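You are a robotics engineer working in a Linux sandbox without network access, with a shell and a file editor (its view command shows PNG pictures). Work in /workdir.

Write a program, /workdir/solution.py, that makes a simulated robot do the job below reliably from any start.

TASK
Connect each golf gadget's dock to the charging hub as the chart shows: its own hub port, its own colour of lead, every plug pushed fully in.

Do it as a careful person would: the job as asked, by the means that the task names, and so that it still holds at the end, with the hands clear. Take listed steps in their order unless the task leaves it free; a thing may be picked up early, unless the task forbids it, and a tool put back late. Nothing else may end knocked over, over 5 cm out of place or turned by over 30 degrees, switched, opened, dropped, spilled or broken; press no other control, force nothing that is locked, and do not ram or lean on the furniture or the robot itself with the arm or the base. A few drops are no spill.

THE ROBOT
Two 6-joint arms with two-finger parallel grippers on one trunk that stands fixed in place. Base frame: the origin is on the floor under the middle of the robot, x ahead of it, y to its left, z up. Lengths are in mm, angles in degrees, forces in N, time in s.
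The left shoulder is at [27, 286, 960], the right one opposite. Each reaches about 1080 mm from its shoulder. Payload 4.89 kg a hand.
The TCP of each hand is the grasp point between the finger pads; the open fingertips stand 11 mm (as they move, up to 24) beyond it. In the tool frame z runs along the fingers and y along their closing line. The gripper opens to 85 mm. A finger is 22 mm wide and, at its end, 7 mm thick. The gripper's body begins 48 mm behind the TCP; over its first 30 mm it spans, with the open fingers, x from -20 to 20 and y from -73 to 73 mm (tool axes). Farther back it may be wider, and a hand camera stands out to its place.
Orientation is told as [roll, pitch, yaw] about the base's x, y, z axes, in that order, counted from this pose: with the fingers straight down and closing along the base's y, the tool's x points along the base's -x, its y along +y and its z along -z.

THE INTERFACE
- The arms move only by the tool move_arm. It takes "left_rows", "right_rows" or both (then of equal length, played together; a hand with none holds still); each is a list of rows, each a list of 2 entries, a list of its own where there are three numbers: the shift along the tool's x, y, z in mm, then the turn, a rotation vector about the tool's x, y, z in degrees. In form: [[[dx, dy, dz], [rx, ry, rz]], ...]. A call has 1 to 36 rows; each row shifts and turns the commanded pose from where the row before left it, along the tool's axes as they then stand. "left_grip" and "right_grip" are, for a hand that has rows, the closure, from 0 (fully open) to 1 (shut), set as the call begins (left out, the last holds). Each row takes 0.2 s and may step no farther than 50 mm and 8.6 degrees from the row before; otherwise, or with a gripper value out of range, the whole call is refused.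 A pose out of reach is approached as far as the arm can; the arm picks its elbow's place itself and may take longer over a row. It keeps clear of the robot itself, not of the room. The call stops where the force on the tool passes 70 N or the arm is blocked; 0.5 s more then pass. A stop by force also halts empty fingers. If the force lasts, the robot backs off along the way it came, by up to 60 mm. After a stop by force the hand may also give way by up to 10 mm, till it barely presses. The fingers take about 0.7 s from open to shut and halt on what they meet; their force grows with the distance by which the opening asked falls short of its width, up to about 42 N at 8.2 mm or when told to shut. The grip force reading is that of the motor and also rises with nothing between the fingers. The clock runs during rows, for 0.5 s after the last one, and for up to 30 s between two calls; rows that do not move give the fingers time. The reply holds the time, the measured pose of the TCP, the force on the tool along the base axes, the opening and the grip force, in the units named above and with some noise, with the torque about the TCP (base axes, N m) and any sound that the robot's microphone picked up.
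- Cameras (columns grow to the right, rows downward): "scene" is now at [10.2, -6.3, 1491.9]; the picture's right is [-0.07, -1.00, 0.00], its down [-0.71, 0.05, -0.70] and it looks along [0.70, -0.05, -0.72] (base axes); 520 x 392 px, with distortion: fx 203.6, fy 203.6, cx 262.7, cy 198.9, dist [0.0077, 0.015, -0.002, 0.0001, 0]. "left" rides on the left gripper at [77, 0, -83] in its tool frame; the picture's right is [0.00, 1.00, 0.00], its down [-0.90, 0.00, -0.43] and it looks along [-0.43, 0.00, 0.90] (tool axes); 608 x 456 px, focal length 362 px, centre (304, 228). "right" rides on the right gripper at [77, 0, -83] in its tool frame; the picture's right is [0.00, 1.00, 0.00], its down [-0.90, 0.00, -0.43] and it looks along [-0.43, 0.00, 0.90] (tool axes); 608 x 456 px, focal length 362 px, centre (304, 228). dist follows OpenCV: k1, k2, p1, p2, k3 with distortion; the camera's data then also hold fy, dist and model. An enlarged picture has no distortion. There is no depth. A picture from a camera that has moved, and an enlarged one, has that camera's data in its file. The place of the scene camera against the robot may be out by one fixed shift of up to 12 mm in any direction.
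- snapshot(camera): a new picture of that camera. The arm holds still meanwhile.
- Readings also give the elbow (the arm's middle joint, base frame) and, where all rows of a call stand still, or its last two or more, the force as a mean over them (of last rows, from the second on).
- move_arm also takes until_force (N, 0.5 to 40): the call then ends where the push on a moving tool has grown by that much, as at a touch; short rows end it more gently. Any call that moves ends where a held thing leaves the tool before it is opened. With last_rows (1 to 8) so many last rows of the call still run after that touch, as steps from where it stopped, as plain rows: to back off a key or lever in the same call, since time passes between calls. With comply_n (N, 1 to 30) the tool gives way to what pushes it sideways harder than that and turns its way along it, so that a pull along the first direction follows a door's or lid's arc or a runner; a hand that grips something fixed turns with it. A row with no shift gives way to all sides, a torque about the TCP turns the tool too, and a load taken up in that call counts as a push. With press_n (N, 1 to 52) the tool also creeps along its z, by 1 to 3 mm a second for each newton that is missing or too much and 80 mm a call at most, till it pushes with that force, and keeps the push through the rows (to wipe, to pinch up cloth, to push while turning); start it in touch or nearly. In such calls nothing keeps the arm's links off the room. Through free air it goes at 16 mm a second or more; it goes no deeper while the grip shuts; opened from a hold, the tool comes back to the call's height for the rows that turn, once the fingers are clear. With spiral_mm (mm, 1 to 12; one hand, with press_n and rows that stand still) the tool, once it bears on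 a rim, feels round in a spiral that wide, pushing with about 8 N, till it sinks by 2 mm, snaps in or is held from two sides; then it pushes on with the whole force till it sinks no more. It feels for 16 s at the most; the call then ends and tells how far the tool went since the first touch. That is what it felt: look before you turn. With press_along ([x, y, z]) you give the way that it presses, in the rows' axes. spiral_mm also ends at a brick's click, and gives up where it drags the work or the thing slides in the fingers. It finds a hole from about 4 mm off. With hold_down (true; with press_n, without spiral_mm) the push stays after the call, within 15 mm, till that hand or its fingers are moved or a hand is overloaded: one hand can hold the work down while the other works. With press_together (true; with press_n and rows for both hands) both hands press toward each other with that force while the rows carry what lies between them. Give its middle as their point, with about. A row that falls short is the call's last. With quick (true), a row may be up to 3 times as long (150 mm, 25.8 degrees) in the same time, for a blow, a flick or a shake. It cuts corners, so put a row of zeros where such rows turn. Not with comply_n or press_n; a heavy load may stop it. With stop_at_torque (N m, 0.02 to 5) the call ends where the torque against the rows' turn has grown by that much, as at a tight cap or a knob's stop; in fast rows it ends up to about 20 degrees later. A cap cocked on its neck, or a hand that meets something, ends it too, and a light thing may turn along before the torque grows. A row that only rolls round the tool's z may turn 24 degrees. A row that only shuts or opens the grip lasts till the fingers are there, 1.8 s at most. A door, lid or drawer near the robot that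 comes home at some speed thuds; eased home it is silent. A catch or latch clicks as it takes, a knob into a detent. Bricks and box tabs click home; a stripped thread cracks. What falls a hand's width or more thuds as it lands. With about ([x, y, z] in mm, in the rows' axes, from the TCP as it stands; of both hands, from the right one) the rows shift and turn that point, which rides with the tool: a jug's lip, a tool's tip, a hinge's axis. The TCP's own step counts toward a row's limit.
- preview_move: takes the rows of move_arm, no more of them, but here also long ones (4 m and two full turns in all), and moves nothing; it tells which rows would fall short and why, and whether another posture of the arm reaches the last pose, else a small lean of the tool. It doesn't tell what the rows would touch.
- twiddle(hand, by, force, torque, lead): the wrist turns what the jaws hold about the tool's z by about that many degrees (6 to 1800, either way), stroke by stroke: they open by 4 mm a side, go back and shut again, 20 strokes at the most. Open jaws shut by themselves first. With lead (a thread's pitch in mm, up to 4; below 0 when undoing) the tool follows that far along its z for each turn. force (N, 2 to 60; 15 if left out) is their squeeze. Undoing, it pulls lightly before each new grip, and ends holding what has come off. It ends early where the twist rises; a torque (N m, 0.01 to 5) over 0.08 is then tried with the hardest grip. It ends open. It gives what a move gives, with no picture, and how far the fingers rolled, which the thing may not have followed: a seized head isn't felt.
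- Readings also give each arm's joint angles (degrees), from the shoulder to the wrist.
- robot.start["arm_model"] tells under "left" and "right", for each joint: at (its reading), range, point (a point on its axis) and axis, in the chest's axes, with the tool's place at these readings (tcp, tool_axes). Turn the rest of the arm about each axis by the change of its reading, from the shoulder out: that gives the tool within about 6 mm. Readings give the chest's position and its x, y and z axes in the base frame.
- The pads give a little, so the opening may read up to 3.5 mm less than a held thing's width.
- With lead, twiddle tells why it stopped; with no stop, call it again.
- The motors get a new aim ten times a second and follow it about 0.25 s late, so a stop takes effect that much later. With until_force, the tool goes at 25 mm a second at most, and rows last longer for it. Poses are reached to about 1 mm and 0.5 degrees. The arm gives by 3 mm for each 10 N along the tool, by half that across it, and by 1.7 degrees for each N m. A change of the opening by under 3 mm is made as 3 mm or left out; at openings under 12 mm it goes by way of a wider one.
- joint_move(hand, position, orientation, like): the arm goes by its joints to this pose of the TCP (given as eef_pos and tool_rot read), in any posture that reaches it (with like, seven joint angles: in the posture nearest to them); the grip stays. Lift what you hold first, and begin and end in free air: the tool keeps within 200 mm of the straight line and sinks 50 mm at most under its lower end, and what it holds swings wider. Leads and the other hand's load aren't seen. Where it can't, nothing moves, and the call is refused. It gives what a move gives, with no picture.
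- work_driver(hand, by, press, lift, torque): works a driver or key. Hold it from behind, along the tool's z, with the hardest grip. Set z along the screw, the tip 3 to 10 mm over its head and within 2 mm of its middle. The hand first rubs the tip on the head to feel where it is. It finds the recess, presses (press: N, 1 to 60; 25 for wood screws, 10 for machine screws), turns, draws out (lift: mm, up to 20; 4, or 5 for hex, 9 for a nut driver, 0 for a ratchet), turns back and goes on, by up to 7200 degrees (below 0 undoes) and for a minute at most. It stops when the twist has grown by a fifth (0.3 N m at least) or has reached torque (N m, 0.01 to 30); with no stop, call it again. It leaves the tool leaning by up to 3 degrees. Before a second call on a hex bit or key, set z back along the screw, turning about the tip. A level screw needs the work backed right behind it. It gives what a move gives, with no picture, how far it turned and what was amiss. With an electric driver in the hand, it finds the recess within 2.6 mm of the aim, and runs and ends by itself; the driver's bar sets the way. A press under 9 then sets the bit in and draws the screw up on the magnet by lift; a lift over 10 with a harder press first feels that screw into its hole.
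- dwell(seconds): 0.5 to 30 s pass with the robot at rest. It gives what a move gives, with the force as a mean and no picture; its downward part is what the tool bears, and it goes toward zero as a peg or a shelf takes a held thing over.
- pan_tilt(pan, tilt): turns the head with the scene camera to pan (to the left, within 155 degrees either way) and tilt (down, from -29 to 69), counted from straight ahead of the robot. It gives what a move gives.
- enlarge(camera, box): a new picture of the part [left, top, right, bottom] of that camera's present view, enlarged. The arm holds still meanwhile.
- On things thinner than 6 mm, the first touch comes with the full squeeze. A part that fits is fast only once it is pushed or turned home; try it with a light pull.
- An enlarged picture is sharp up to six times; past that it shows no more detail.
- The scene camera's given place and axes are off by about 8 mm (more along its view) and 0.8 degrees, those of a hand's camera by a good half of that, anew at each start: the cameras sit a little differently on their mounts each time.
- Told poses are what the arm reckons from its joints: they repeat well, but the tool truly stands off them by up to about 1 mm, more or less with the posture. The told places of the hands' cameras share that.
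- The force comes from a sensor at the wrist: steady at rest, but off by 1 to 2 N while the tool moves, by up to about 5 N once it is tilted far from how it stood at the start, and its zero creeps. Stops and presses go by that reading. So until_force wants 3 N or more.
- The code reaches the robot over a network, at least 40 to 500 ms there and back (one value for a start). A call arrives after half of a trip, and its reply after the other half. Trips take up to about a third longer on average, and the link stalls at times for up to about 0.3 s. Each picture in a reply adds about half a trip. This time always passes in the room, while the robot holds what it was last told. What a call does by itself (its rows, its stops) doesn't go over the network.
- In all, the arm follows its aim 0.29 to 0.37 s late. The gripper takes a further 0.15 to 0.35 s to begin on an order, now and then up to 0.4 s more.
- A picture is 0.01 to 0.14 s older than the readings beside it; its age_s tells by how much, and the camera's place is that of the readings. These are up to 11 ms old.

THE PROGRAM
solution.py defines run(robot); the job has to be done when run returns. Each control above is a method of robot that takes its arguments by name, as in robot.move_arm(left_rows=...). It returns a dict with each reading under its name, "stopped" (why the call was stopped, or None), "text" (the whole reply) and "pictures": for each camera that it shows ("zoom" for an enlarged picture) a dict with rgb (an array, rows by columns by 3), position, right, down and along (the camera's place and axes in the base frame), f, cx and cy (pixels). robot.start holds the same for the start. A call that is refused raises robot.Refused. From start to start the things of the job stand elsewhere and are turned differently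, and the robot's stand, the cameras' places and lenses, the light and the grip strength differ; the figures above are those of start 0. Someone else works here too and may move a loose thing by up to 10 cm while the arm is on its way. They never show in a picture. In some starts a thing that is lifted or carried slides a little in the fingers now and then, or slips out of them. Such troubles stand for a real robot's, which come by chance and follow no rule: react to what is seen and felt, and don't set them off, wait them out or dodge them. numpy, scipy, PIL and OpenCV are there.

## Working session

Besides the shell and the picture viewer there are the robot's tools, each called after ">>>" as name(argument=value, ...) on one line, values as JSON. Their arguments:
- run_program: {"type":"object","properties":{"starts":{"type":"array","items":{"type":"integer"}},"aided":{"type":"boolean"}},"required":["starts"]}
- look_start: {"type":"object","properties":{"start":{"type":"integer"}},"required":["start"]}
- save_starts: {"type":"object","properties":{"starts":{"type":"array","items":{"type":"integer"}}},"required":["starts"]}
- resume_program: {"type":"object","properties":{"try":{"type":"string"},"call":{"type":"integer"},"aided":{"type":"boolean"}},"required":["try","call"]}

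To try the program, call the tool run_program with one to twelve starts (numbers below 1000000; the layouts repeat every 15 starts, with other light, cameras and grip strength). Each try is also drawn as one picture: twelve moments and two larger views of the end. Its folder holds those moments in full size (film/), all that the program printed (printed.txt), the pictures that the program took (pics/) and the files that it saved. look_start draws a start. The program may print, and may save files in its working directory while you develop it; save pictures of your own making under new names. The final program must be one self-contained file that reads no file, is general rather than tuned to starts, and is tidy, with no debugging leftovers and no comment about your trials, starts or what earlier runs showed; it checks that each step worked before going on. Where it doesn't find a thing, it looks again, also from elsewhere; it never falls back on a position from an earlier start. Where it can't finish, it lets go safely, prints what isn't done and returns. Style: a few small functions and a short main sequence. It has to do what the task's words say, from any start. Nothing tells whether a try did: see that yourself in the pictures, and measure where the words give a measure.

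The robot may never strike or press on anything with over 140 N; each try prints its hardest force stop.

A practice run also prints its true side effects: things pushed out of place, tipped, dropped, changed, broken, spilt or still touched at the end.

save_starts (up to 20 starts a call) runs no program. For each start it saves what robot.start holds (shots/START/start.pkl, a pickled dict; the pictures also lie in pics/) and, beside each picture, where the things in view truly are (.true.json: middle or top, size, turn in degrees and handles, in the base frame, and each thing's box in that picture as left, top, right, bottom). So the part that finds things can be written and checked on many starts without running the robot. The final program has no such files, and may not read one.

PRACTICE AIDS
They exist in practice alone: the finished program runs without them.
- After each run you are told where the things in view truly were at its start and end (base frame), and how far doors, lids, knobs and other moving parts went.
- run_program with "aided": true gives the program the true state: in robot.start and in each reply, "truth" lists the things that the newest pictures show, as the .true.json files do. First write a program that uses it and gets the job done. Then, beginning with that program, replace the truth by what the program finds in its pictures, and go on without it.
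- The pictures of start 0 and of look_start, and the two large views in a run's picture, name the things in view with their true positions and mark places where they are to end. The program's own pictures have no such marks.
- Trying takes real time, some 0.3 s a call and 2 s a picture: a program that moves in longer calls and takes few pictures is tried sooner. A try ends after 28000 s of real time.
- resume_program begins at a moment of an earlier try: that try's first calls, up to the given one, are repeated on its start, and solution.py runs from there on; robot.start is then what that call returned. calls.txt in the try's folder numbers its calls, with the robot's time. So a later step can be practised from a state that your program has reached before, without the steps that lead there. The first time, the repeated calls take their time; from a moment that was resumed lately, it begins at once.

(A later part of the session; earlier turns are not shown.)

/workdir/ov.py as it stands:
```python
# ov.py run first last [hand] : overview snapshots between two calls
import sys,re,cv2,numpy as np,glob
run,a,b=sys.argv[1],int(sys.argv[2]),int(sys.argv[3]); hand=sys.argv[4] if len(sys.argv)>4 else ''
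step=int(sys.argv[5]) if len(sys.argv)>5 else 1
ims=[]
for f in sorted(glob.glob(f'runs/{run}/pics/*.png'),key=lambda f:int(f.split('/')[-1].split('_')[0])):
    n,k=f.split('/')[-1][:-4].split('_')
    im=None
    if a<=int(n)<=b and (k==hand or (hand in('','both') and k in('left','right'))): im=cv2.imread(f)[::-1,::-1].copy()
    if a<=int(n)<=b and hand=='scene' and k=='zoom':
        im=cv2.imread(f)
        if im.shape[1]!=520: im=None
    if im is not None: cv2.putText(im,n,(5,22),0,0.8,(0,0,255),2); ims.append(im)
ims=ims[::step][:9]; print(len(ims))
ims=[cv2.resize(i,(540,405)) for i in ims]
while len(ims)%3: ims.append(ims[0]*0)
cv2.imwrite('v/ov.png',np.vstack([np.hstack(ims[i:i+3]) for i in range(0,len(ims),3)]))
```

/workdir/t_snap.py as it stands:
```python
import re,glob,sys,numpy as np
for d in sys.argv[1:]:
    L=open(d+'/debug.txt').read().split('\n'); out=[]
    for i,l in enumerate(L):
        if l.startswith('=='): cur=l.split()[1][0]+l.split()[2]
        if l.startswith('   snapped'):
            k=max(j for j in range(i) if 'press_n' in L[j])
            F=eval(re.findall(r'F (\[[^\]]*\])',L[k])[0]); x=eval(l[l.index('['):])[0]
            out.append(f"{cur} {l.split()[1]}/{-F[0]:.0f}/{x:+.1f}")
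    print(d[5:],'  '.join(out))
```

>>> run_program(starts=[96,111,126,95,110,87,102,89,114,76,86,85], aided=false)

```text
start 96: the program ran to its end; ended at 1226 s after 424 calls; force stops 0; side effects: none; picture: runs/024_start96/film.png
truly, at the start (base frame, mm): red lead middle [853.0, 322.0, 743.0]; red plug middle [730.0, 322.0, 746.0], turned -79.0 degrees; red plug middle [739.0, 276.0, 746.0], turned -79.0 degrees; green lead middle [803.0, -228.0, 743.0]; green plug middle [680.0, -243.0, 746.0], turned -64.0 degrees; green plug middle [700.0, -285.0, 746.0], turned -64.0 degrees; blue lead middle [958.0, 456.0, 743.0]; purple lead middle [834.0, -207.0, 745.0]; purple plug middle [748.0, -115.0, 746.0], turned -106.0 degrees; purple plug middle [735.0, -160.0, 746.0], turned -106.0 degrees; yellow lead middle [796.0, -391.0, 743.0]; yellow plug middle [678.0, -423.0, 746.0], turned -64.0 degrees; yellow plug middle [699.0, -465.0, 746.0], turned -64.0 degrees
truly, at the end (base frame, mm): red lead middle [663.0, 152.0, 765.0]; red plug middle [810.0, 213.0, 816.0], turned 90.0 degrees; green lead middle [667.0, 90.0, 771.0]; green plug middle [725.0, 128.0, 761.0], turned -90.0 degrees; blue lead middle [664.0, 27.0, 766.0]; blue plug middle [725.0, -40.0, 761.0], turned -90.0 degrees; purple lead middle [666.0, -7.0, 778.0]; purple plug middle [810.0, -56.0, 816.0], turned 129.0 degrees; purple plug middle [725.0, 86.0, 761.0], turned -128.0 degrees; yellow lead middle [669.0, -102.0, 764.0]; yellow plug middle [725.0, 2.0, 761.0], turned 90.0 degrees; yellow plug middle [810.0, -139.0, 816.0], turned -90.0 degrees
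All leads are connected.

start 111: the program ran to its end; ended at 1140 s after 419 calls; force stops 0; side effects: none; picture: runs/024_start111/film.png
truly, at the start (base frame, mm): red lead middle [853.0, 322.0, 743.0]; red plug middle [730.0, 322.0, 746.0], turned -79.0 degrees; red plug middle [739.0, 276.0, 746.0], turned -79.0 degrees; green lead middle [803.0, -228.0, 743.0]; green plug middle [680.0, -243.0, 746.0], turned -64.0 degrees; green plug middle [700.0, -285.0, 746.0], turned -64.0 degrees; blue lead middle [958.0, 456.0, 743.0]; blue plug middle [836.0, 467.0, 746.0], turned -85.0 degrees; blue plug middle [841.0, 420.0, 746.0], turned -85.0 degrees; purple lead middle [834.0, -207.0, 745.0]; purple plug middle [748.0, -115.0, 746.0], turned -106.0 degrees; purple plug middle [735.0, -160.0, 746.0], turned -106.0 degrees; yellow lead middle [796.0, -391.0, 743.0]; yellow plug middle [678.0, -423.0, 746.0], turned -64.0 degrees; yellow plug middle [699.0, -465.0, 746.0], turned -64.0 degrees
truly, at the end (base frame, mm): red lead middle [663.0, 154.0, 765.0]; red plug middle [725.0, 44.0, 761.0], turned 89.0 degrees; red plug middle [810.0, 213.0, 816.0], turned 90.0 degrees; green lead middle [657.0, 125.0, 775.0]; green plug middle [810.0, 116.0, 816.0], turned 90.0 degrees; green plug middle [725.0, 128.0, 761.0], turned -90.0 degrees; blue lead middle [674.0, 40.0, 764.0]; blue plug middle [810.0, 30.0, 816.0], turned -90.0 degrees; blue plug middle [725.0, -40.0, 761.0], turned 90.0 degrees; purple lead middle [670.0, -13.0, 778.0]; purple plug middle [810.0, -56.0, 816.0], turned 27.0 degrees; purple plug middle [725.0, 86.0, 761.0], turned -126.0 degrees; yellow lead middle [662.0, -97.0, 765.0]; yellow plug middle [810.0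, -139.0, 816.0], turned 90.0 degrees; yellow plug middle [725.0, 2.0, 761.0], turned 90.0 degrees
All leads are connected.

start 126: the program ran to its end; ended at 1270 s after 419 calls; force stops 0; side effects: none; picture: runs/024_start126/film.png
truly, at the start (base frame, mm): red lead middle [853.0, 322.0, 743.0]; red plug middle [730.0, 322.0, 746.0], turned -79.0 degrees; red plug middle [739.0, 276.0, 746.0], turned -79.0 degrees; green lead middle [803.0, -228.0, 743.0]; green plug middle [680.0, -243.0, 746.0], turned -64.0 degrees; green plug middle [700.0, -285.0, 746.0], turned -64.0 degrees; blue lead middle [958.0, 456.0, 743.0]; blue plug middle [836.0, 467.0, 746.0], turned -85.0 degrees; blue plug middle [841.0, 420.0, 746.0], turned -85.0 degrees; purple lead middle [834.0, -207.0, 745.0]; purple plug middle [748.0, -115.0, 746.0], turned -106.0 degrees; purple plug middle [735.0, -160.0, 746.0], turned -106.0 degrees; yellow lead middle [796.0, -391.0, 743.0]; yellow plug middle [678.0, -423.0, 746.0], turned -64.0 degrees; yellow plug middle [699.0, -465.0, 746.0], turned -64.0 degrees
truly, at the end (base frame, mm): red lead middle [663.0, 153.0, 765.0]; red plug middle [810.0, 213.0, 816.0], turned 90.0 degrees; green lead middle [668.0, 90.0, 771.0]; green plug middle [725.0, 128.0, 761.0], turned -90.0 degrees; blue lead middle [666.0, 30.0, 762.0]; blue plug middle [725.0, -40.0, 761.0], turned 90.0 degrees; purple lead middle [667.0, -8.0, 778.0]; purple plug middle [810.0, -56.0, 816.0], turned 120.0 degrees; purple plug middle [725.0, 86.0, 761.0], turned -113.0 degrees; yellow lead middle [669.0, -102.0, 764.0]; yellow plug middle [725.0, 2.0, 761.0], turned 90.0 degrees; yellow plug middle [810.0, -139.0, 816.0],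 turned -90.0 degrees
All leads are connected.

start 95: the program ran to its end; ended at 1256 s after 402 calls; force stops 0; side effects: none; picture: runs/024_start95/film.png
truly, at the start (base frame, mm): red lead middle [773.0, 408.0, 743.0]; red plug middle [655.0, 377.0, 746.0], turned -63.0 degrees; red plug middle [674.0, 334.0, 746.0], turned -64.0 degrees; green lead middle [776.0, -226.0, 746.0]; green plug middle [654.0, -198.0, 746.0], turned -84.0 degrees; green plug middle [659.0, -245.0, 746.0], turned -84.0 degrees; blue lead middle [834.0, 430.0, 744.0]; blue plug middle [733.0, 489.0, 746.0], turned -106.0 degrees; blue plug middle [706.0, 444.0, 747.0], turned -105.0 degrees; purple lead middle [852.0, -220.0, 743.0]; purple plug middle [782.0, -120.0, 746.0], turned -100.0 degrees; purple plug middle [774.0, -166.0, 746.0], turned -100.0 degrees; yellow lead middle [766.0, -268.0, 743.0]; yellow plug middle [656.0, -323.0, 746.0], turned -53.0 degrees; yellow plug middle [685.0, -360.0, 746.0], turned -53.0 degrees
truly, at the end (base frame, mm): red lead middle [663.0, 153.0, 765.0]; red plug middle [725.0, 44.0, 761.0], turned 90.0 degrees; red plug middle [810.0, 213.0, 816.0], turned 90.0 degrees; green lead middle [661.0, 102.0, 767.0]; green plug middle [725.0, 128.0, 761.0], turned 90.0 degrees; blue lead middle [677.0, 41.0, 761.0]; blue plug middle [725.0, -40.0, 761.0], turned -90.0 degrees; purple lead middle [675.0, -9.0, 780.0]; purple plug middle [725.0, 86.0, 761.0], turned 90.0 degrees; purple plug middle [810.0, -56.0, 816.0], turned -90.0 degrees; yellow lead middle [672.0, -100.0, 768.0]; yellow plug middle [725.0, 2.0, 761.0], turned 90.0 degrees; yellow plug middle [810.0, -139.0, 816.0], turned -16.0 degrees
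All leads are connected.

start 110: the program ran to its end; ended at 1242 s after 391 calls; force stops 0; side effects: none; picture: runs/024_start110/film.png
truly, at the start (base frame, mm): red lead middle [773.0, 408.0, 743.0]; red plug middle [655.0, 377.0, 746.0], turned -63.0 degrees; red plug middle [674.0, 334.0, 746.0], turned -64.0 degrees; green lead middle [776.0, -226.0, 746.0]; green plug middle [654.0, -198.0, 746.0], turned -84.0 degrees; green plug middle [659.0, -245.0, 746.0], turned -84.0 degrees; blue lead middle [834.0, 430.0, 744.0]; blue plug middle [733.0, 489.0, 746.0], turned -106.0 degrees; blue plug middle [706.0, 444.0, 747.0], turned -105.0 degrees; purple lead middle [852.0, -220.0, 743.0]; purple plug middle [782.0, -120.0, 746.0], turned -100.0 degrees; purple plug middle [774.0, -166.0, 746.0], turned -100.0 degrees; yellow lead middle [766.0, -268.0, 743.0]; yellow plug middle [656.0, -323.0, 746.0], turned -53.0 degrees; yellow plug middle [685.0, -360.0, 746.0], turned -53.0 degrees
truly, at the end (base frame, mm): red lead middle [673.0, 163.0, 764.0]; red plug middle [810.0, 213.0, 816.0], turned -90.0 degrees; green lead middle [675.0, 89.0, 773.0]; green plug middle [725.0, 128.0, 761.0], turned -66.0 degrees; blue lead middle [673.0, 39.0, 764.0]; blue plug middle [725.0, -40.0, 761.0], turned -90.0 degrees; purple lead middle [672.0, -17.0, 774.0]; purple plug middle [725.0, 86.0, 761.0], turned 90.0 degrees; purple plug middle [810.0, -56.0, 816.0], turned -90.0 degrees; yellow lead middle [672.0, -101.0, 769.0]; yellow plug middle [725.0, 2.0, 761.0], turned 91.0 degrees; yellow plug middle [810.0, -139.0, 816.0], turned -107.0 degrees
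All leads are connected.

start 87: the program ran to its end; ended at 1057 s after 388 calls; force stops 0; side effects: none; picture: runs/024_start87/film.png
truly, at the start (base frame, mm): red lead middle [850.0, 308.0, 743.0]; red plug middle [750.0, 262.0, 746.0], turned -74.0 degrees; red plug middle [764.0, 217.0, 746.0], turned -74.0 degrees; green lead middle [778.0, -277.0, 743.0]; green plug middle [665.0, -228.0, 746.0], turned -103.0 degrees; green plug middle [655.0, -274.0, 746.0], turned -103.0 degrees; blue lead middle [805.0, 408.0, 743.0]; blue plug middle [684.0, 426.0, 746.0], turned -88.0 degrees; blue plug middle [686.0, 379.0, 746.0], turned -88.0 degrees; purple lead middle [757.0, -166.0, 743.0]; purple plug middle [641.0, -128.0, 746.0], turned -67.0 degrees; purple plug middle [659.0, -171.0, 746.0], turned -67.0 degrees; yellow lead middle [828.0, -315.0, 743.0]; yellow plug middle [706.0, -312.0, 747.0], turned -78.0 degrees; yellow plug middle [713.0, -358.0, 746.0], turned -81.0 degrees
truly, at the end (base frame, mm): red lead middle [667.0, 140.0, 764.0]; red plug middle [725.0, 44.0, 761.0], turned 89.0 degrees; red plug middle [810.0, 213.0, 816.0], turned 90.0 degrees; green lead middle [661.0, 144.0, 779.0]; green plug middle [810.0, 116.0, 816.0], turned 90.0 degrees; green plug middle [725.0, 128.0, 761.0], turned -90.0 degrees; blue lead middle [666.0, 31.0, 762.0]; blue plug middle [725.0, -40.0, 761.0], turned 90.0 degrees; blue plug middle [810.0, 30.0, 816.0], turned 90.0 degrees; purple lead middle [676.0, -27.0, 767.0]; purple plug middle [725.0, 86.0, 761.0], turned 90.0 degrees; purple plug middle [809.0, -56.0, 817.0], turned -90.0 degrees; yellow lead middle [669.0, -105.0, 763.0]; yellow plug middle [810.0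, -139.0, 816.0], turned 90.0 degrees; yellow plug middle [725.0, 2.0, 761.0], turned -90.0 degrees
All leads are connected.

start 102: the program ran to its end; ended at 1129 s after 440 calls; force stops 0; side effects: none; picture: runs/024_start102/film.png
truly, at the start (base frame, mm): red lead middle [850.0, 308.0, 743.0]; red plug middle [750.0, 262.0, 746.0], turned -74.0 degrees; red plug middle [764.0, 217.0, 746.0], turned -74.0 degrees; green lead middle [778.0, -277.0, 743.0]; green plug middle [665.0, -228.0, 746.0], turned -103.0 degrees; green plug middle [655.0, -274.0, 746.0], turned -103.0 degrees; blue lead middle [805.0, 408.0, 743.0]; blue plug middle [684.0, 426.0, 746.0], turned -88.0 degrees; blue plug middle [686.0, 379.0, 746.0], turned -88.0 degrees; purple lead middle [757.0, -166.0, 743.0]; purple plug middle [641.0, -128.0, 746.0], turned -67.0 degrees; purple plug middle [659.0, -171.0, 746.0], turned -67.0 degrees; yellow lead middle [828.0, -315.0, 743.0]; yellow plug middle [706.0, -312.0, 747.0], turned -78.0 degrees; yellow plug middle [713.0, -358.0, 746.0], turned -81.0 degrees
truly, at the end (base frame, mm): red lead middle [665.0, 138.0, 766.0]; red plug middle [725.0, 44.0, 761.0], turned 89.0 degrees; red plug middle [810.0, 213.0, 816.0], turned 90.0 degrees; green lead middle [665.0, 91.0, 771.0]; green plug middle [725.0, 128.0, 761.0], turned -90.0 degrees; green plug middle [810.0, 116.0, 815.0], turned 89.0 degrees; blue lead middle [668.0, 35.0, 765.0]; blue plug middle [725.0, -40.0, 761.0], turned 90.0 degrees; blue plug middle [810.0, 30.0, 816.0], turned 90.0 degrees; purple lead middle [676.0, -29.0, 770.0]; purple plug middle [725.0, 86.0, 761.0], turned 90.0 degrees; purple plug middle [810.0, -56.0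, 816.0], turned -90.0 degrees; yellow lead middle [663.0, -97.0, 773.0]; yellow plug middle [810.0, -139.0, 816.0], turned -90.0 degrees; yellow plug middle [725.0, 2.0, 761.0], turned 90.0 degrees
All leads are connected.

start 89: the program ran to its end; ended at 1127 s after 374 calls; force stops 0; side effects: none; picture: runs/024_start89/film.png
truly, at the start (base frame, mm): red lead middle [818.0, 347.0, 743.0]; red plug middle [697.0, 381.0, 746.0], turned -85.0 degrees; red plug middle [702.0, 334.0, 746.0], turned -85.0 degrees; green lead middle [760.0, -359.0, 743.0]; green plug middle [650.0, -311.0, 746.0], turned -108.0 degrees; green plug middle [635.0, -356.0, 746.0], turned -108.0 degrees; blue lead middle [891.0, 430.0, 743.0]; blue plug middle [769.0, 431.0, 746.0], turned -80.0 degrees; blue plug middle [777.0, 385.0, 746.0], turned -80.0 degrees; purple lead middle [816.0, -83.0, 764.0]; purple plug middle [764.0, -138.0, 746.0], turned -82.0 degrees; purple plug middle [770.0, -184.0, 746.0], turned -82.0 degrees; yellow lead middle [858.0, -304.0, 743.0]; yellow plug middle [736.0, -294.0, 746.0], turned -84.0 degrees; yellow plug middle [741.0, -341.0, 746.0], turned -84.0 degrees
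truly, at the end (base frame, mm): red lead middle [670.0, 167.0, 763.0]; red plug middle [810.0, 213.0, 816.0], turned 90.0 degrees; green lead middle [673.0, 77.0, 769.0]; green plug middle [725.0, 128.0, 761.0], turned -90.0 degrees; blue lead middle [670.0, 38.0, 765.0]; blue plug middle [725.0, -40.0, 761.0], turned 90.0 degrees; purple lead middle [683.0, -20.0, 762.0]; purple plug middle [810.0, -56.0, 815.0], turned 90.0 degrees; purple plug middle [725.0, 86.0, 762.0], turned -90.0 degrees; yellow lead middle [662.0, -96.0, 765.0]; yellow plug middle [810.0, -139.0, 816.0], turned 90.0 degrees; yellow plug middle [725.0, 2.0, 761.0], turned 91.0 degrees
All leads are connected.

start 114: the program ran to its end; ended at 902 s after 349 calls; force stops 0; side effects: none; picture: runs/024_start114/film.png
truly, at the start (base frame, mm): red lead middle [782.0, 280.0, 743.0]; red plug middle [668.0, 246.0, 746.0], turned -70.0 degrees; red plug middle [685.0, 202.0, 746.0], turned -70.0 degrees; green lead middle [761.0, -206.0, 743.0]; green plug middle [649.0, -245.0, 746.0], turned -58.0 degrees; green plug middle [675.0, -285.0, 746.0], turned -58.0 degrees; blue lead middle [879.0, 408.0, 743.0]; blue plug middle [770.0, 464.0, 746.0], turned -106.0 degrees; blue plug middle [756.0, 419.0, 746.0], turned -106.0 degrees; purple lead middle [775.0, -205.0, 745.0]; purple plug middle [660.0, -152.0, 746.0], turned -84.0 degrees; purple plug middle [665.0, -199.0, 747.0], turned -84.0 degrees; yellow lead middle [881.0, -362.0, 743.0]; yellow plug middle [769.0, -411.0, 746.0], turned -55.0 degrees; yellow plug middle [796.0, -450.0, 746.0], turned -55.0 degrees
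truly, at the end (base frame, mm): red lead middle [671.0, 161.0, 764.0]; red plug middle [810.0, 213.0, 816.0], turned -90.0 degrees; green lead middle [659.0, 93.0, 789.0]; green plug middle [724.0, 128.0, 760.0], turned 172.0 degrees; blue lead middle [664.0, 27.0, 763.0]; blue plug middle [725.0, -40.0, 761.0], turned 90.0 degrees; purple lead middle [659.0, 6.0, 770.0]; purple plug middle [810.0, -56.0, 816.0], turned 90.0 degrees; purple plug middle [725.0, 86.0, 761.0], turned 90.0 degrees; yellow lead middle [664.0, -93.0, 762.0]; yellow plug middle [810.0, -139.0, 816.0], turned 122.0 degrees; yellow plug middle [725.0, 2.0, 761.0], turned 91.0 degrees
All leads are connected.

start 76: the program ran to its end; ended at 971 s after 352 calls; force stops 0; side effects: none; picture: runs/024_start76/film.png
truly, at the start (base frame, mm): red lead middle [850.0, 181.0, 743.0]; red plug middle [743.0, 169.0, 746.0], turned -95.0 degrees; red plug middle [739.0, 122.0, 746.0], turned -95.0 degrees; green lead middle [804.0, -345.0, 743.0]; green plug middle [691.0, -392.0, 746.0], turned -56.0 degrees; green plug middle [717.0, -431.0, 746.0], turned -56.0 degrees; blue lead middle [831.0, 315.0, 743.0]; blue plug middle [714.0, 279.0, 746.0], turned -62.0 degrees; blue plug middle [736.0, 238.0, 746.0], turned -62.0 degrees; purple lead middle [817.0, -320.0, 745.0]; purple plug middle [702.0, -273.0, 746.0], turned -96.0 degrees; purple plug middle [697.0, -320.0, 746.0], turned -96.0 degrees; yellow lead middle [884.0, -521.0, 743.0]; yellow plug middle [762.0, -504.0, 746.0], turned -87.0 degrees; yellow plug middle [765.0, -551.0, 746.0], turned -87.0 degrees
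truly, at the end (base frame, mm): red lead middle [727.0, 62.0, 765.0]; red plug middle [860.0, 113.0, 816.0], turned -53.0 degrees; red plug middle [775.0, -56.0, 761.0], turned 89.0 degrees; green lead middle [710.0, 27.0, 775.0]; green plug middle [775.0, 28.0, 761.0], turned 90.0 degrees; green plug middle [860.0, 16.0, 816.0], turned -90.0 degrees; blue lead middle [721.0, -62.0, 764.0]; blue plug middle [775.0, -140.0, 761.0], turned 90.0 degrees; purple lead middle [710.0, -107.0, 768.0]; purple plug middle [860.0, -156.0, 816.0], turned 90.0 degrees; purple plug middle [775.0, -14.0, 761.0], turned 90.0 degrees; yellow lead middle [719.0, -203.0, 764.0]; yellow plug middle [775.0, -98.0, 761.0], turned 90.0 degrees; yellow plug middle [860.0, -239.0, 816.0], turned -90.0 degrees
All leads are connected.

start 86: the program ran to its end; ended at 1121 s after 386 calls; force stops 0; side effects: none; picture: runs/024_start86/film.png
truly, at the start (base frame, mm): red lead middle [1000.0, 270.0, 743.0]; red plug middle [891.0, 327.0, 746.0], turned -107.0 degrees; red plug middle [878.0, 282.0, 746.0], turned -106.0 degrees; green lead middle [767.0, -305.0, 745.0]; green plug middle [653.0, -260.0, 746.0], turned -69.0 degrees; green plug middle [670.0, -304.0, 746.0], turned -69.0 degrees; blue lead middle [994.0, 392.0, 743.0]; blue plug middle [877.0, 428.0, 746.0], turned -96.0 degrees; blue plug middle [872.0, 381.0, 746.0], turned -96.0 degrees; purple lead middle [958.0, -250.0, 743.0]; purple plug middle [834.0, -208.0, 746.0], turned -103.0 degrees; purple plug middle [845.0, -256.0, 746.0], turned -99.0 degrees; yellow lead middle [946.0, -326.0, 743.0]; yellow plug middle [828.0, -295.0, 746.0], turned -93.0 degrees; yellow plug middle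 [823.0, -343.0, 746.0], turned -93.0 degrees
truly, at the end (base frame, mm): red lead middle [663.0, 154.0, 765.0]; red plug middle [810.0, 213.0, 816.0], turned 90.0 degrees; green lead middle [671.0, 88.0, 776.0]; green plug middle [725.0, 128.0, 761.0], turned 89.0 degrees; blue lead middle [664.0, 26.0, 765.0]; blue plug middle [725.0, -40.0, 761.0], turned -90.0 degrees; purple lead middle [662.0, -16.0, 768.0]; purple plug middle [810.0, -56.0, 816.0], turned 90.0 degrees; purple plug middle [724.0, 86.0, 762.0], turned 90.0 degrees; yellow lead middle [662.0, -96.0, 766.0]; yellow plug middle [810.0, -139.0, 816.0], turned 90.0 degrees; yellow plug middle [724.0, 2.0, 761.0], turned 91.0 degrees
All leads are connected.

start 85: the program ran to its end; ended at 938 s after 358 calls; force stops 0; side effects: none; picture: runs/024_start85/film.png
truly, at the start (base frame, mm): red lead middle [780.0, 357.0, 743.0]; red plug middle [658.0, 382.0, 746.0], turned -87.0 degrees; red plug middle [661.0, 336.0, 746.0], turned -87.0 degrees; green lead middle [1000.0, -355.0, 743.0]; green plug middle [879.0, -333.0, 746.0], turned -89.0 degrees; green plug middle [880.0, -380.0, 746.0], turned -89.0 degrees; blue lead middle [924.0, 424.0, 743.0]; blue plug middle [805.0, 450.0, 746.0], turned -92.0 degrees; blue plug middle [803.0, 403.0, 746.0], turned -92.0 degrees; purple lead middle [825.0, -221.0, 743.0]; purple plug middle [779.0, -115.0, 746.0], turned -92.0 degrees; purple plug middle [778.0, -161.0, 746.0], turned -92.0 degrees; yellow lead middle [824.0, -392.0, 743.0]; yellow plug middle [752.0, -290.0, 746.0], turned -126.0 degrees; yellow plug middle [725.0, -328.0, 746.0], turned -126.0 degrees
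truly, at the end (base frame, mm): red lead middle [671.0, 161.0, 764.0]; red plug middle [810.0, 213.0, 816.0], turned -90.0 degrees; green lead middle [668.0, 81.0, 769.0]; green plug middle [725.0, 128.0, 761.0], turned 90.0 degrees; blue lead middle [667.0, 30.0, 760.0]; blue plug middle [724.0, -40.0, 761.0], turned 90.0 degrees; purple lead middle [683.0, -27.0, 764.0]; purple plug middle [725.0, 86.0, 761.0], turned 90.0 degrees; purple plug middle [810.0, -56.0, 816.0], turned -90.0 degrees; yellow lead middle [660.0, -89.0, 765.0]; yellow plug middle [810.0, -139.0, 816.0], turned 90.0 degrees; yellow plug middle [725.0, 2.0, 761.0], turned 90.0 degrees
All leads are connected.
```

```bash
cd /workdir; ls runs | tail -14; [ -d bak/src_024 ] || cp -r src bak/src_024; python3 summ.py runs/024_start* | grep -v '^$' | sed -E 's/ T p S20 \|//g; s/ T p p S32 \|//g'; python3 t_snap.py runs/024_start{87,114,86,85}
```

```text
023_start84
023_start99
024_start102
024_start110
024_start111
024_start114
024_start126
024_start76
024_start85
024_start86
024_start87
024_start89
024_start95
024_start96
024_start102 paway: T R | r2: r5: y3: gaway: N N N N | gaway: N N N N | gaway: N N N N | y9: gaway: T touch RAKE touch RAKE R | b4: b7: p1: p8: T i-2 p p S32 | g0: g6: T h0.6 i-4 i-4 p p S32 CHK | real 2310.6
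024_start110 gaway: T h0.7 R | paway: T R | baway: T R | r2: r5: y3: y9: b4: b7: p1: p8: g0: T h0.7 p S20 | g6: T p S20 CHK | real 2277.8
024_start111 paway: T R | r2: r5: paway: T R | gaway: T R | y3: T i+3 p S20 | y9: b4: b7: gaway: T R | p1: p8: g0: g6: T p S20 g-0.3/0.6 g-0.2/0.7 CHK | real 2348.2
024_start114 r2: r5: y3: y9: b4: b7: p1: T h0.7 p S20 | gaway: T R | p8: T i+4 i-4 p S20 | g0: g6: T i+5 i-6 p S20 g+0.2/0.5 g+1.9/0.5 CHK | real 1943.7
024_start126 paway: T R | r2: r5: paway: T R | gaway: T R | y3: y9: b4: b7: gaway: T R | p1: p8: g0: g6: T h0.7 i+3 p S20 CHK | real 2466.9
024_start76 r2: r5: y3: y9: T touch RAKE touch RAKE p p S32 | b4: b7: p1: p8: g0: g6: T p S20 g-0.7/0.6 CHK | real 1850.3
024_start85 paway: Tb h0.6 i-3 R | r2: T p p S32 g-0.5/0.7 | r5: y3: T i-3 p S20 | y9: b4: b7: p1: p8: Tb h0.6 R | p8: T h0.7 i?0.4 p S20 | g0: g6: T p S20 CHK | real 1965.4
024_start86 r2: Tb R | r2: r5: gaway: T R | y3: y9: b4: Tb R | b4: b7: p1: p8: g0: T h0.6 p S20 | g6: T h0.5 | g6: T h0.6 p S20 g+0.3/0.5 g-0.1/0.7 CHK | real 2283.5
024_start87 paway: T R | r2: r5: gaway: T R | y3: y9: b4: b7: gaway: T h0.7 R | p1: p8: T h0.7 p p S32 | g0: T h0.6 p S20 | g6: T p S20 CHK | real 2243.0
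024_start89 paway: Tb R | r2: r5: T p p S32 g-0.2/0.7 | gaway: T R | y3: y9: b4: b7: p1: T p p p p S20 | p8: g0: T h0.7 p S20 | g6: T h0.7 p S20 CHK | real 2121.5
024_start95 gaway: T h0.7 i+4 R | paway: Tb R | baway: T R | r2: r5: y3: y9: b4: b7: p1: p8: T i?0.2 | p8: T i+5 i-5 p S20 | g0: g6: T p p S32 g+0.0/0.5 g-0.1/0.8 g-0.2/0.7 CHK | real 2344.1
024_start96 paway: T R | r2: r5: paway: T R | gaway: T R | y3: y9: b4: Tb R | b4: T i-3 p S20 | b7: gaway: T R | p1: p8: g0: g6: T h0.6 p S20 g+0.3/0.5 CHK | real 2612.4
024_start87 r2 20/24/+0.2  r5 32/31/+0.5  y3 20/24/-0.1  y9 32/30/+2.1  b4 20/25/+0.3  b7 32/32/+2.3  p1 20/27/+0.2  p8 32/30/+2.5  g0 20/26/+0.6  g6 20/26/+1.1
024_start114 r2 32/32/+0.7  r5 20/26/-0.1  y3 20/28/+0.3  y9 32/32/+0.7  b4 20/26/+1.3  b7 32/32/+1.8  p1 20/27/-1.3  p8 20/25/+1.0  g0 32/34/-0.2  g6 20/25/-0.1
024_start86 r2 20/25/-0.3  r5 20/26/-0.4  y3 20/26/+0.2  y9 20/26/+1.9  b4 20/24/-0.5  b7 20/28/-0.2  p1 32/33/-2.3  p8 20/26/+0.7  g0 20/26/-0.6  g6 20/24/+1.0
024_start85 r2 32/32/+0.5  r5 20/26/+2.0  y3 20/28/-0.9  y9 32/32/+1.5  b4 32/34/+0.5  b7 32/34/+1.8  p1 20/26/+0.3  p8 20/24/+1.7  g0 20/25/+0.3  g6 20/25/+1.7
```

```bash
cd /workdir; grep -nE "^==|cross|in front|^ rest|^ far|choices|hover" runs/024_start102/debug.txt | cut -c1-170 | sed -n '1,60p' | grep -v "choices \[\]"; python3 - <<'E'
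import glob
print([f.split('/')[-1][:3] for f in sorted(glob.glob('runs/024_start102/pics/*_right.png'))])
E
```

```text
52: in front purple 590
53:== purple away
54: choices [(6, [-98.0, -173.0, 5.0], 203, 1.5, 1), (83, [-98.0, -173.0, 5.0], 203, 1.5, None), (4, [-79.0, -216.0, 5.0], 202, 1.5, 1), (84, [-79.0, -216.0, 5.0], 202, 1
60:   hover [-81.7, -216.9, 7.2] [202.4, -1.3, -6.0] 1.0
67: rest [200.8, -568.4, 27.8] -25.3
68: far [-95.9, -582.0, 7.1] -174.0
78:== red 2
79: choices [(16, [9.0, 218.0, 6.0], 197, 1.5, 2), (81, [9.0, 218.0, 6.0], 197, 1.5, None), (81, [22.0, 173.0, 6.0], 197, 1.5, None)]
85:   hover [7.5, 217.4, 5.9] [197.1, -1.2, 3.6] 0.9
94: far [-111.9, 313.4, 6.0] 94.2
116:== red 5
117: choices [(6, [-128.0, 196.0, 6.0], 46, 1.5, 5), (81, [-128.0, 196.0, 6.0], 46, 1.5, None)]
123:   hover [-127.8, 196.8, 7.2] [45.0, -1.6, -2.4] 1.0
152: cross green over yellow 0 under 1
153:== yellow 3
154: choices [(45, [-32.0, -357.0, 5.0], 192, 5.0, 3), (125, [-32.0, -357.0, 5.0], 192, 5.0, None), (1, [-25.0, -403.0, 5.0], 190, 1.5, 3), (81, [-25.0, -403.0, 5.0], 190
160:   hover [-28.8, -403.5, 6.2] [188.5, -1.6, -4.2] 1.0
167: far [-113.7, -292.7, 7.1] -95.5
193: in front green 588
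194:== green away
219: in front green 570
220:== green away
245: in front green 582
246:== green away
271:== yellow 9
272: choices [(78, [-69.0, -267.0, 5.0], 290, 5.0, 9), (154, [-69.0, -267.0, 5.0], 290, 5.0, None)]
278:   hover [-69.7, -267.7, 6.1] [288.9, -1.5, 1.0] 1.0
305: in front green 792
306:== green away
307: choices [(1, [-115.0, -281.0, 5.0], 273, 1.5, 0), (81, [-115.0, -281.0, 5.0], 273, 1.5, None), (0, [-94.0, -287.0, 5.0], 261, 1.5, 0), (80, [-94.0, -287.0, 5.0], 261
313:   hover [-95.4, -288.2, 6.6] [260.5, -2.6, -4.2] 0.9
337: rest [202.0, -369.6, 27.7] -15.4
338: far [-94.6, -435.9, 7.1] -164.1
348:== blue 4
349: choices [(2, [-58.0, 381.0, 6.0], 182, 1.5, 4), (82, [-58.0, 381.0, 6.0], 182, 1.5, None), (13, [-57.0, 334.0, 6.0], 183, 1.5, 4), (81, [-57.0, 334.0, 6.0], 183, 1.5
355:   hover [-59.3, 381.6, 7.2] [182.6, -2.1, 4.5] 0.9
362: far [-68.5, 263.5, 6.0] 86.0
386:== blue 7
387: choices [(6, [-73.0, 229.0, 6.0], 68, 1.5, 7), (81, [-73.0, 229.0, 6.0], 68, 1.5, None)]
393:   hover [-72.7, 230.2, 6.5] [68.0, -1.0, -3.2] 1.0
419:== purple 1
420: choices [(0, [-60.0, -564.0, 5.0], 243, 1.5, 1), (80, [-60.0, -564.0, 5.0], 243, 1.5, None)]
426:   hover [-62.2, -564.6, 7.0] [241.2, -2.2, -6.8] 0.9
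433: far [-27.1, -292.7, 7.1] -79.5
458:== purple 8
459: choices [(7, [-26.0, -246.0, 5.0], 256, 1.5, 8), (82, [-26.0, -246.0, 5.0], 256, 1.5, None)]
465:   hover [-29.0, -249.8, 13.3] [263.4, -25.3, 33.0] 0.8
495:== green 0
['000', '027', '030', '033', '036', '039', '042', '062', '085', '118', '146', '180', '185', '192', '198', '201', '206', '213', '219', '222', '228', '234', '240', '243', '270', '308', '338', '363', '393', '421', '449']
```

```bash
cd /workdir; python3 ov.py 024_start102 146 308 right 2
```

```text
8
```

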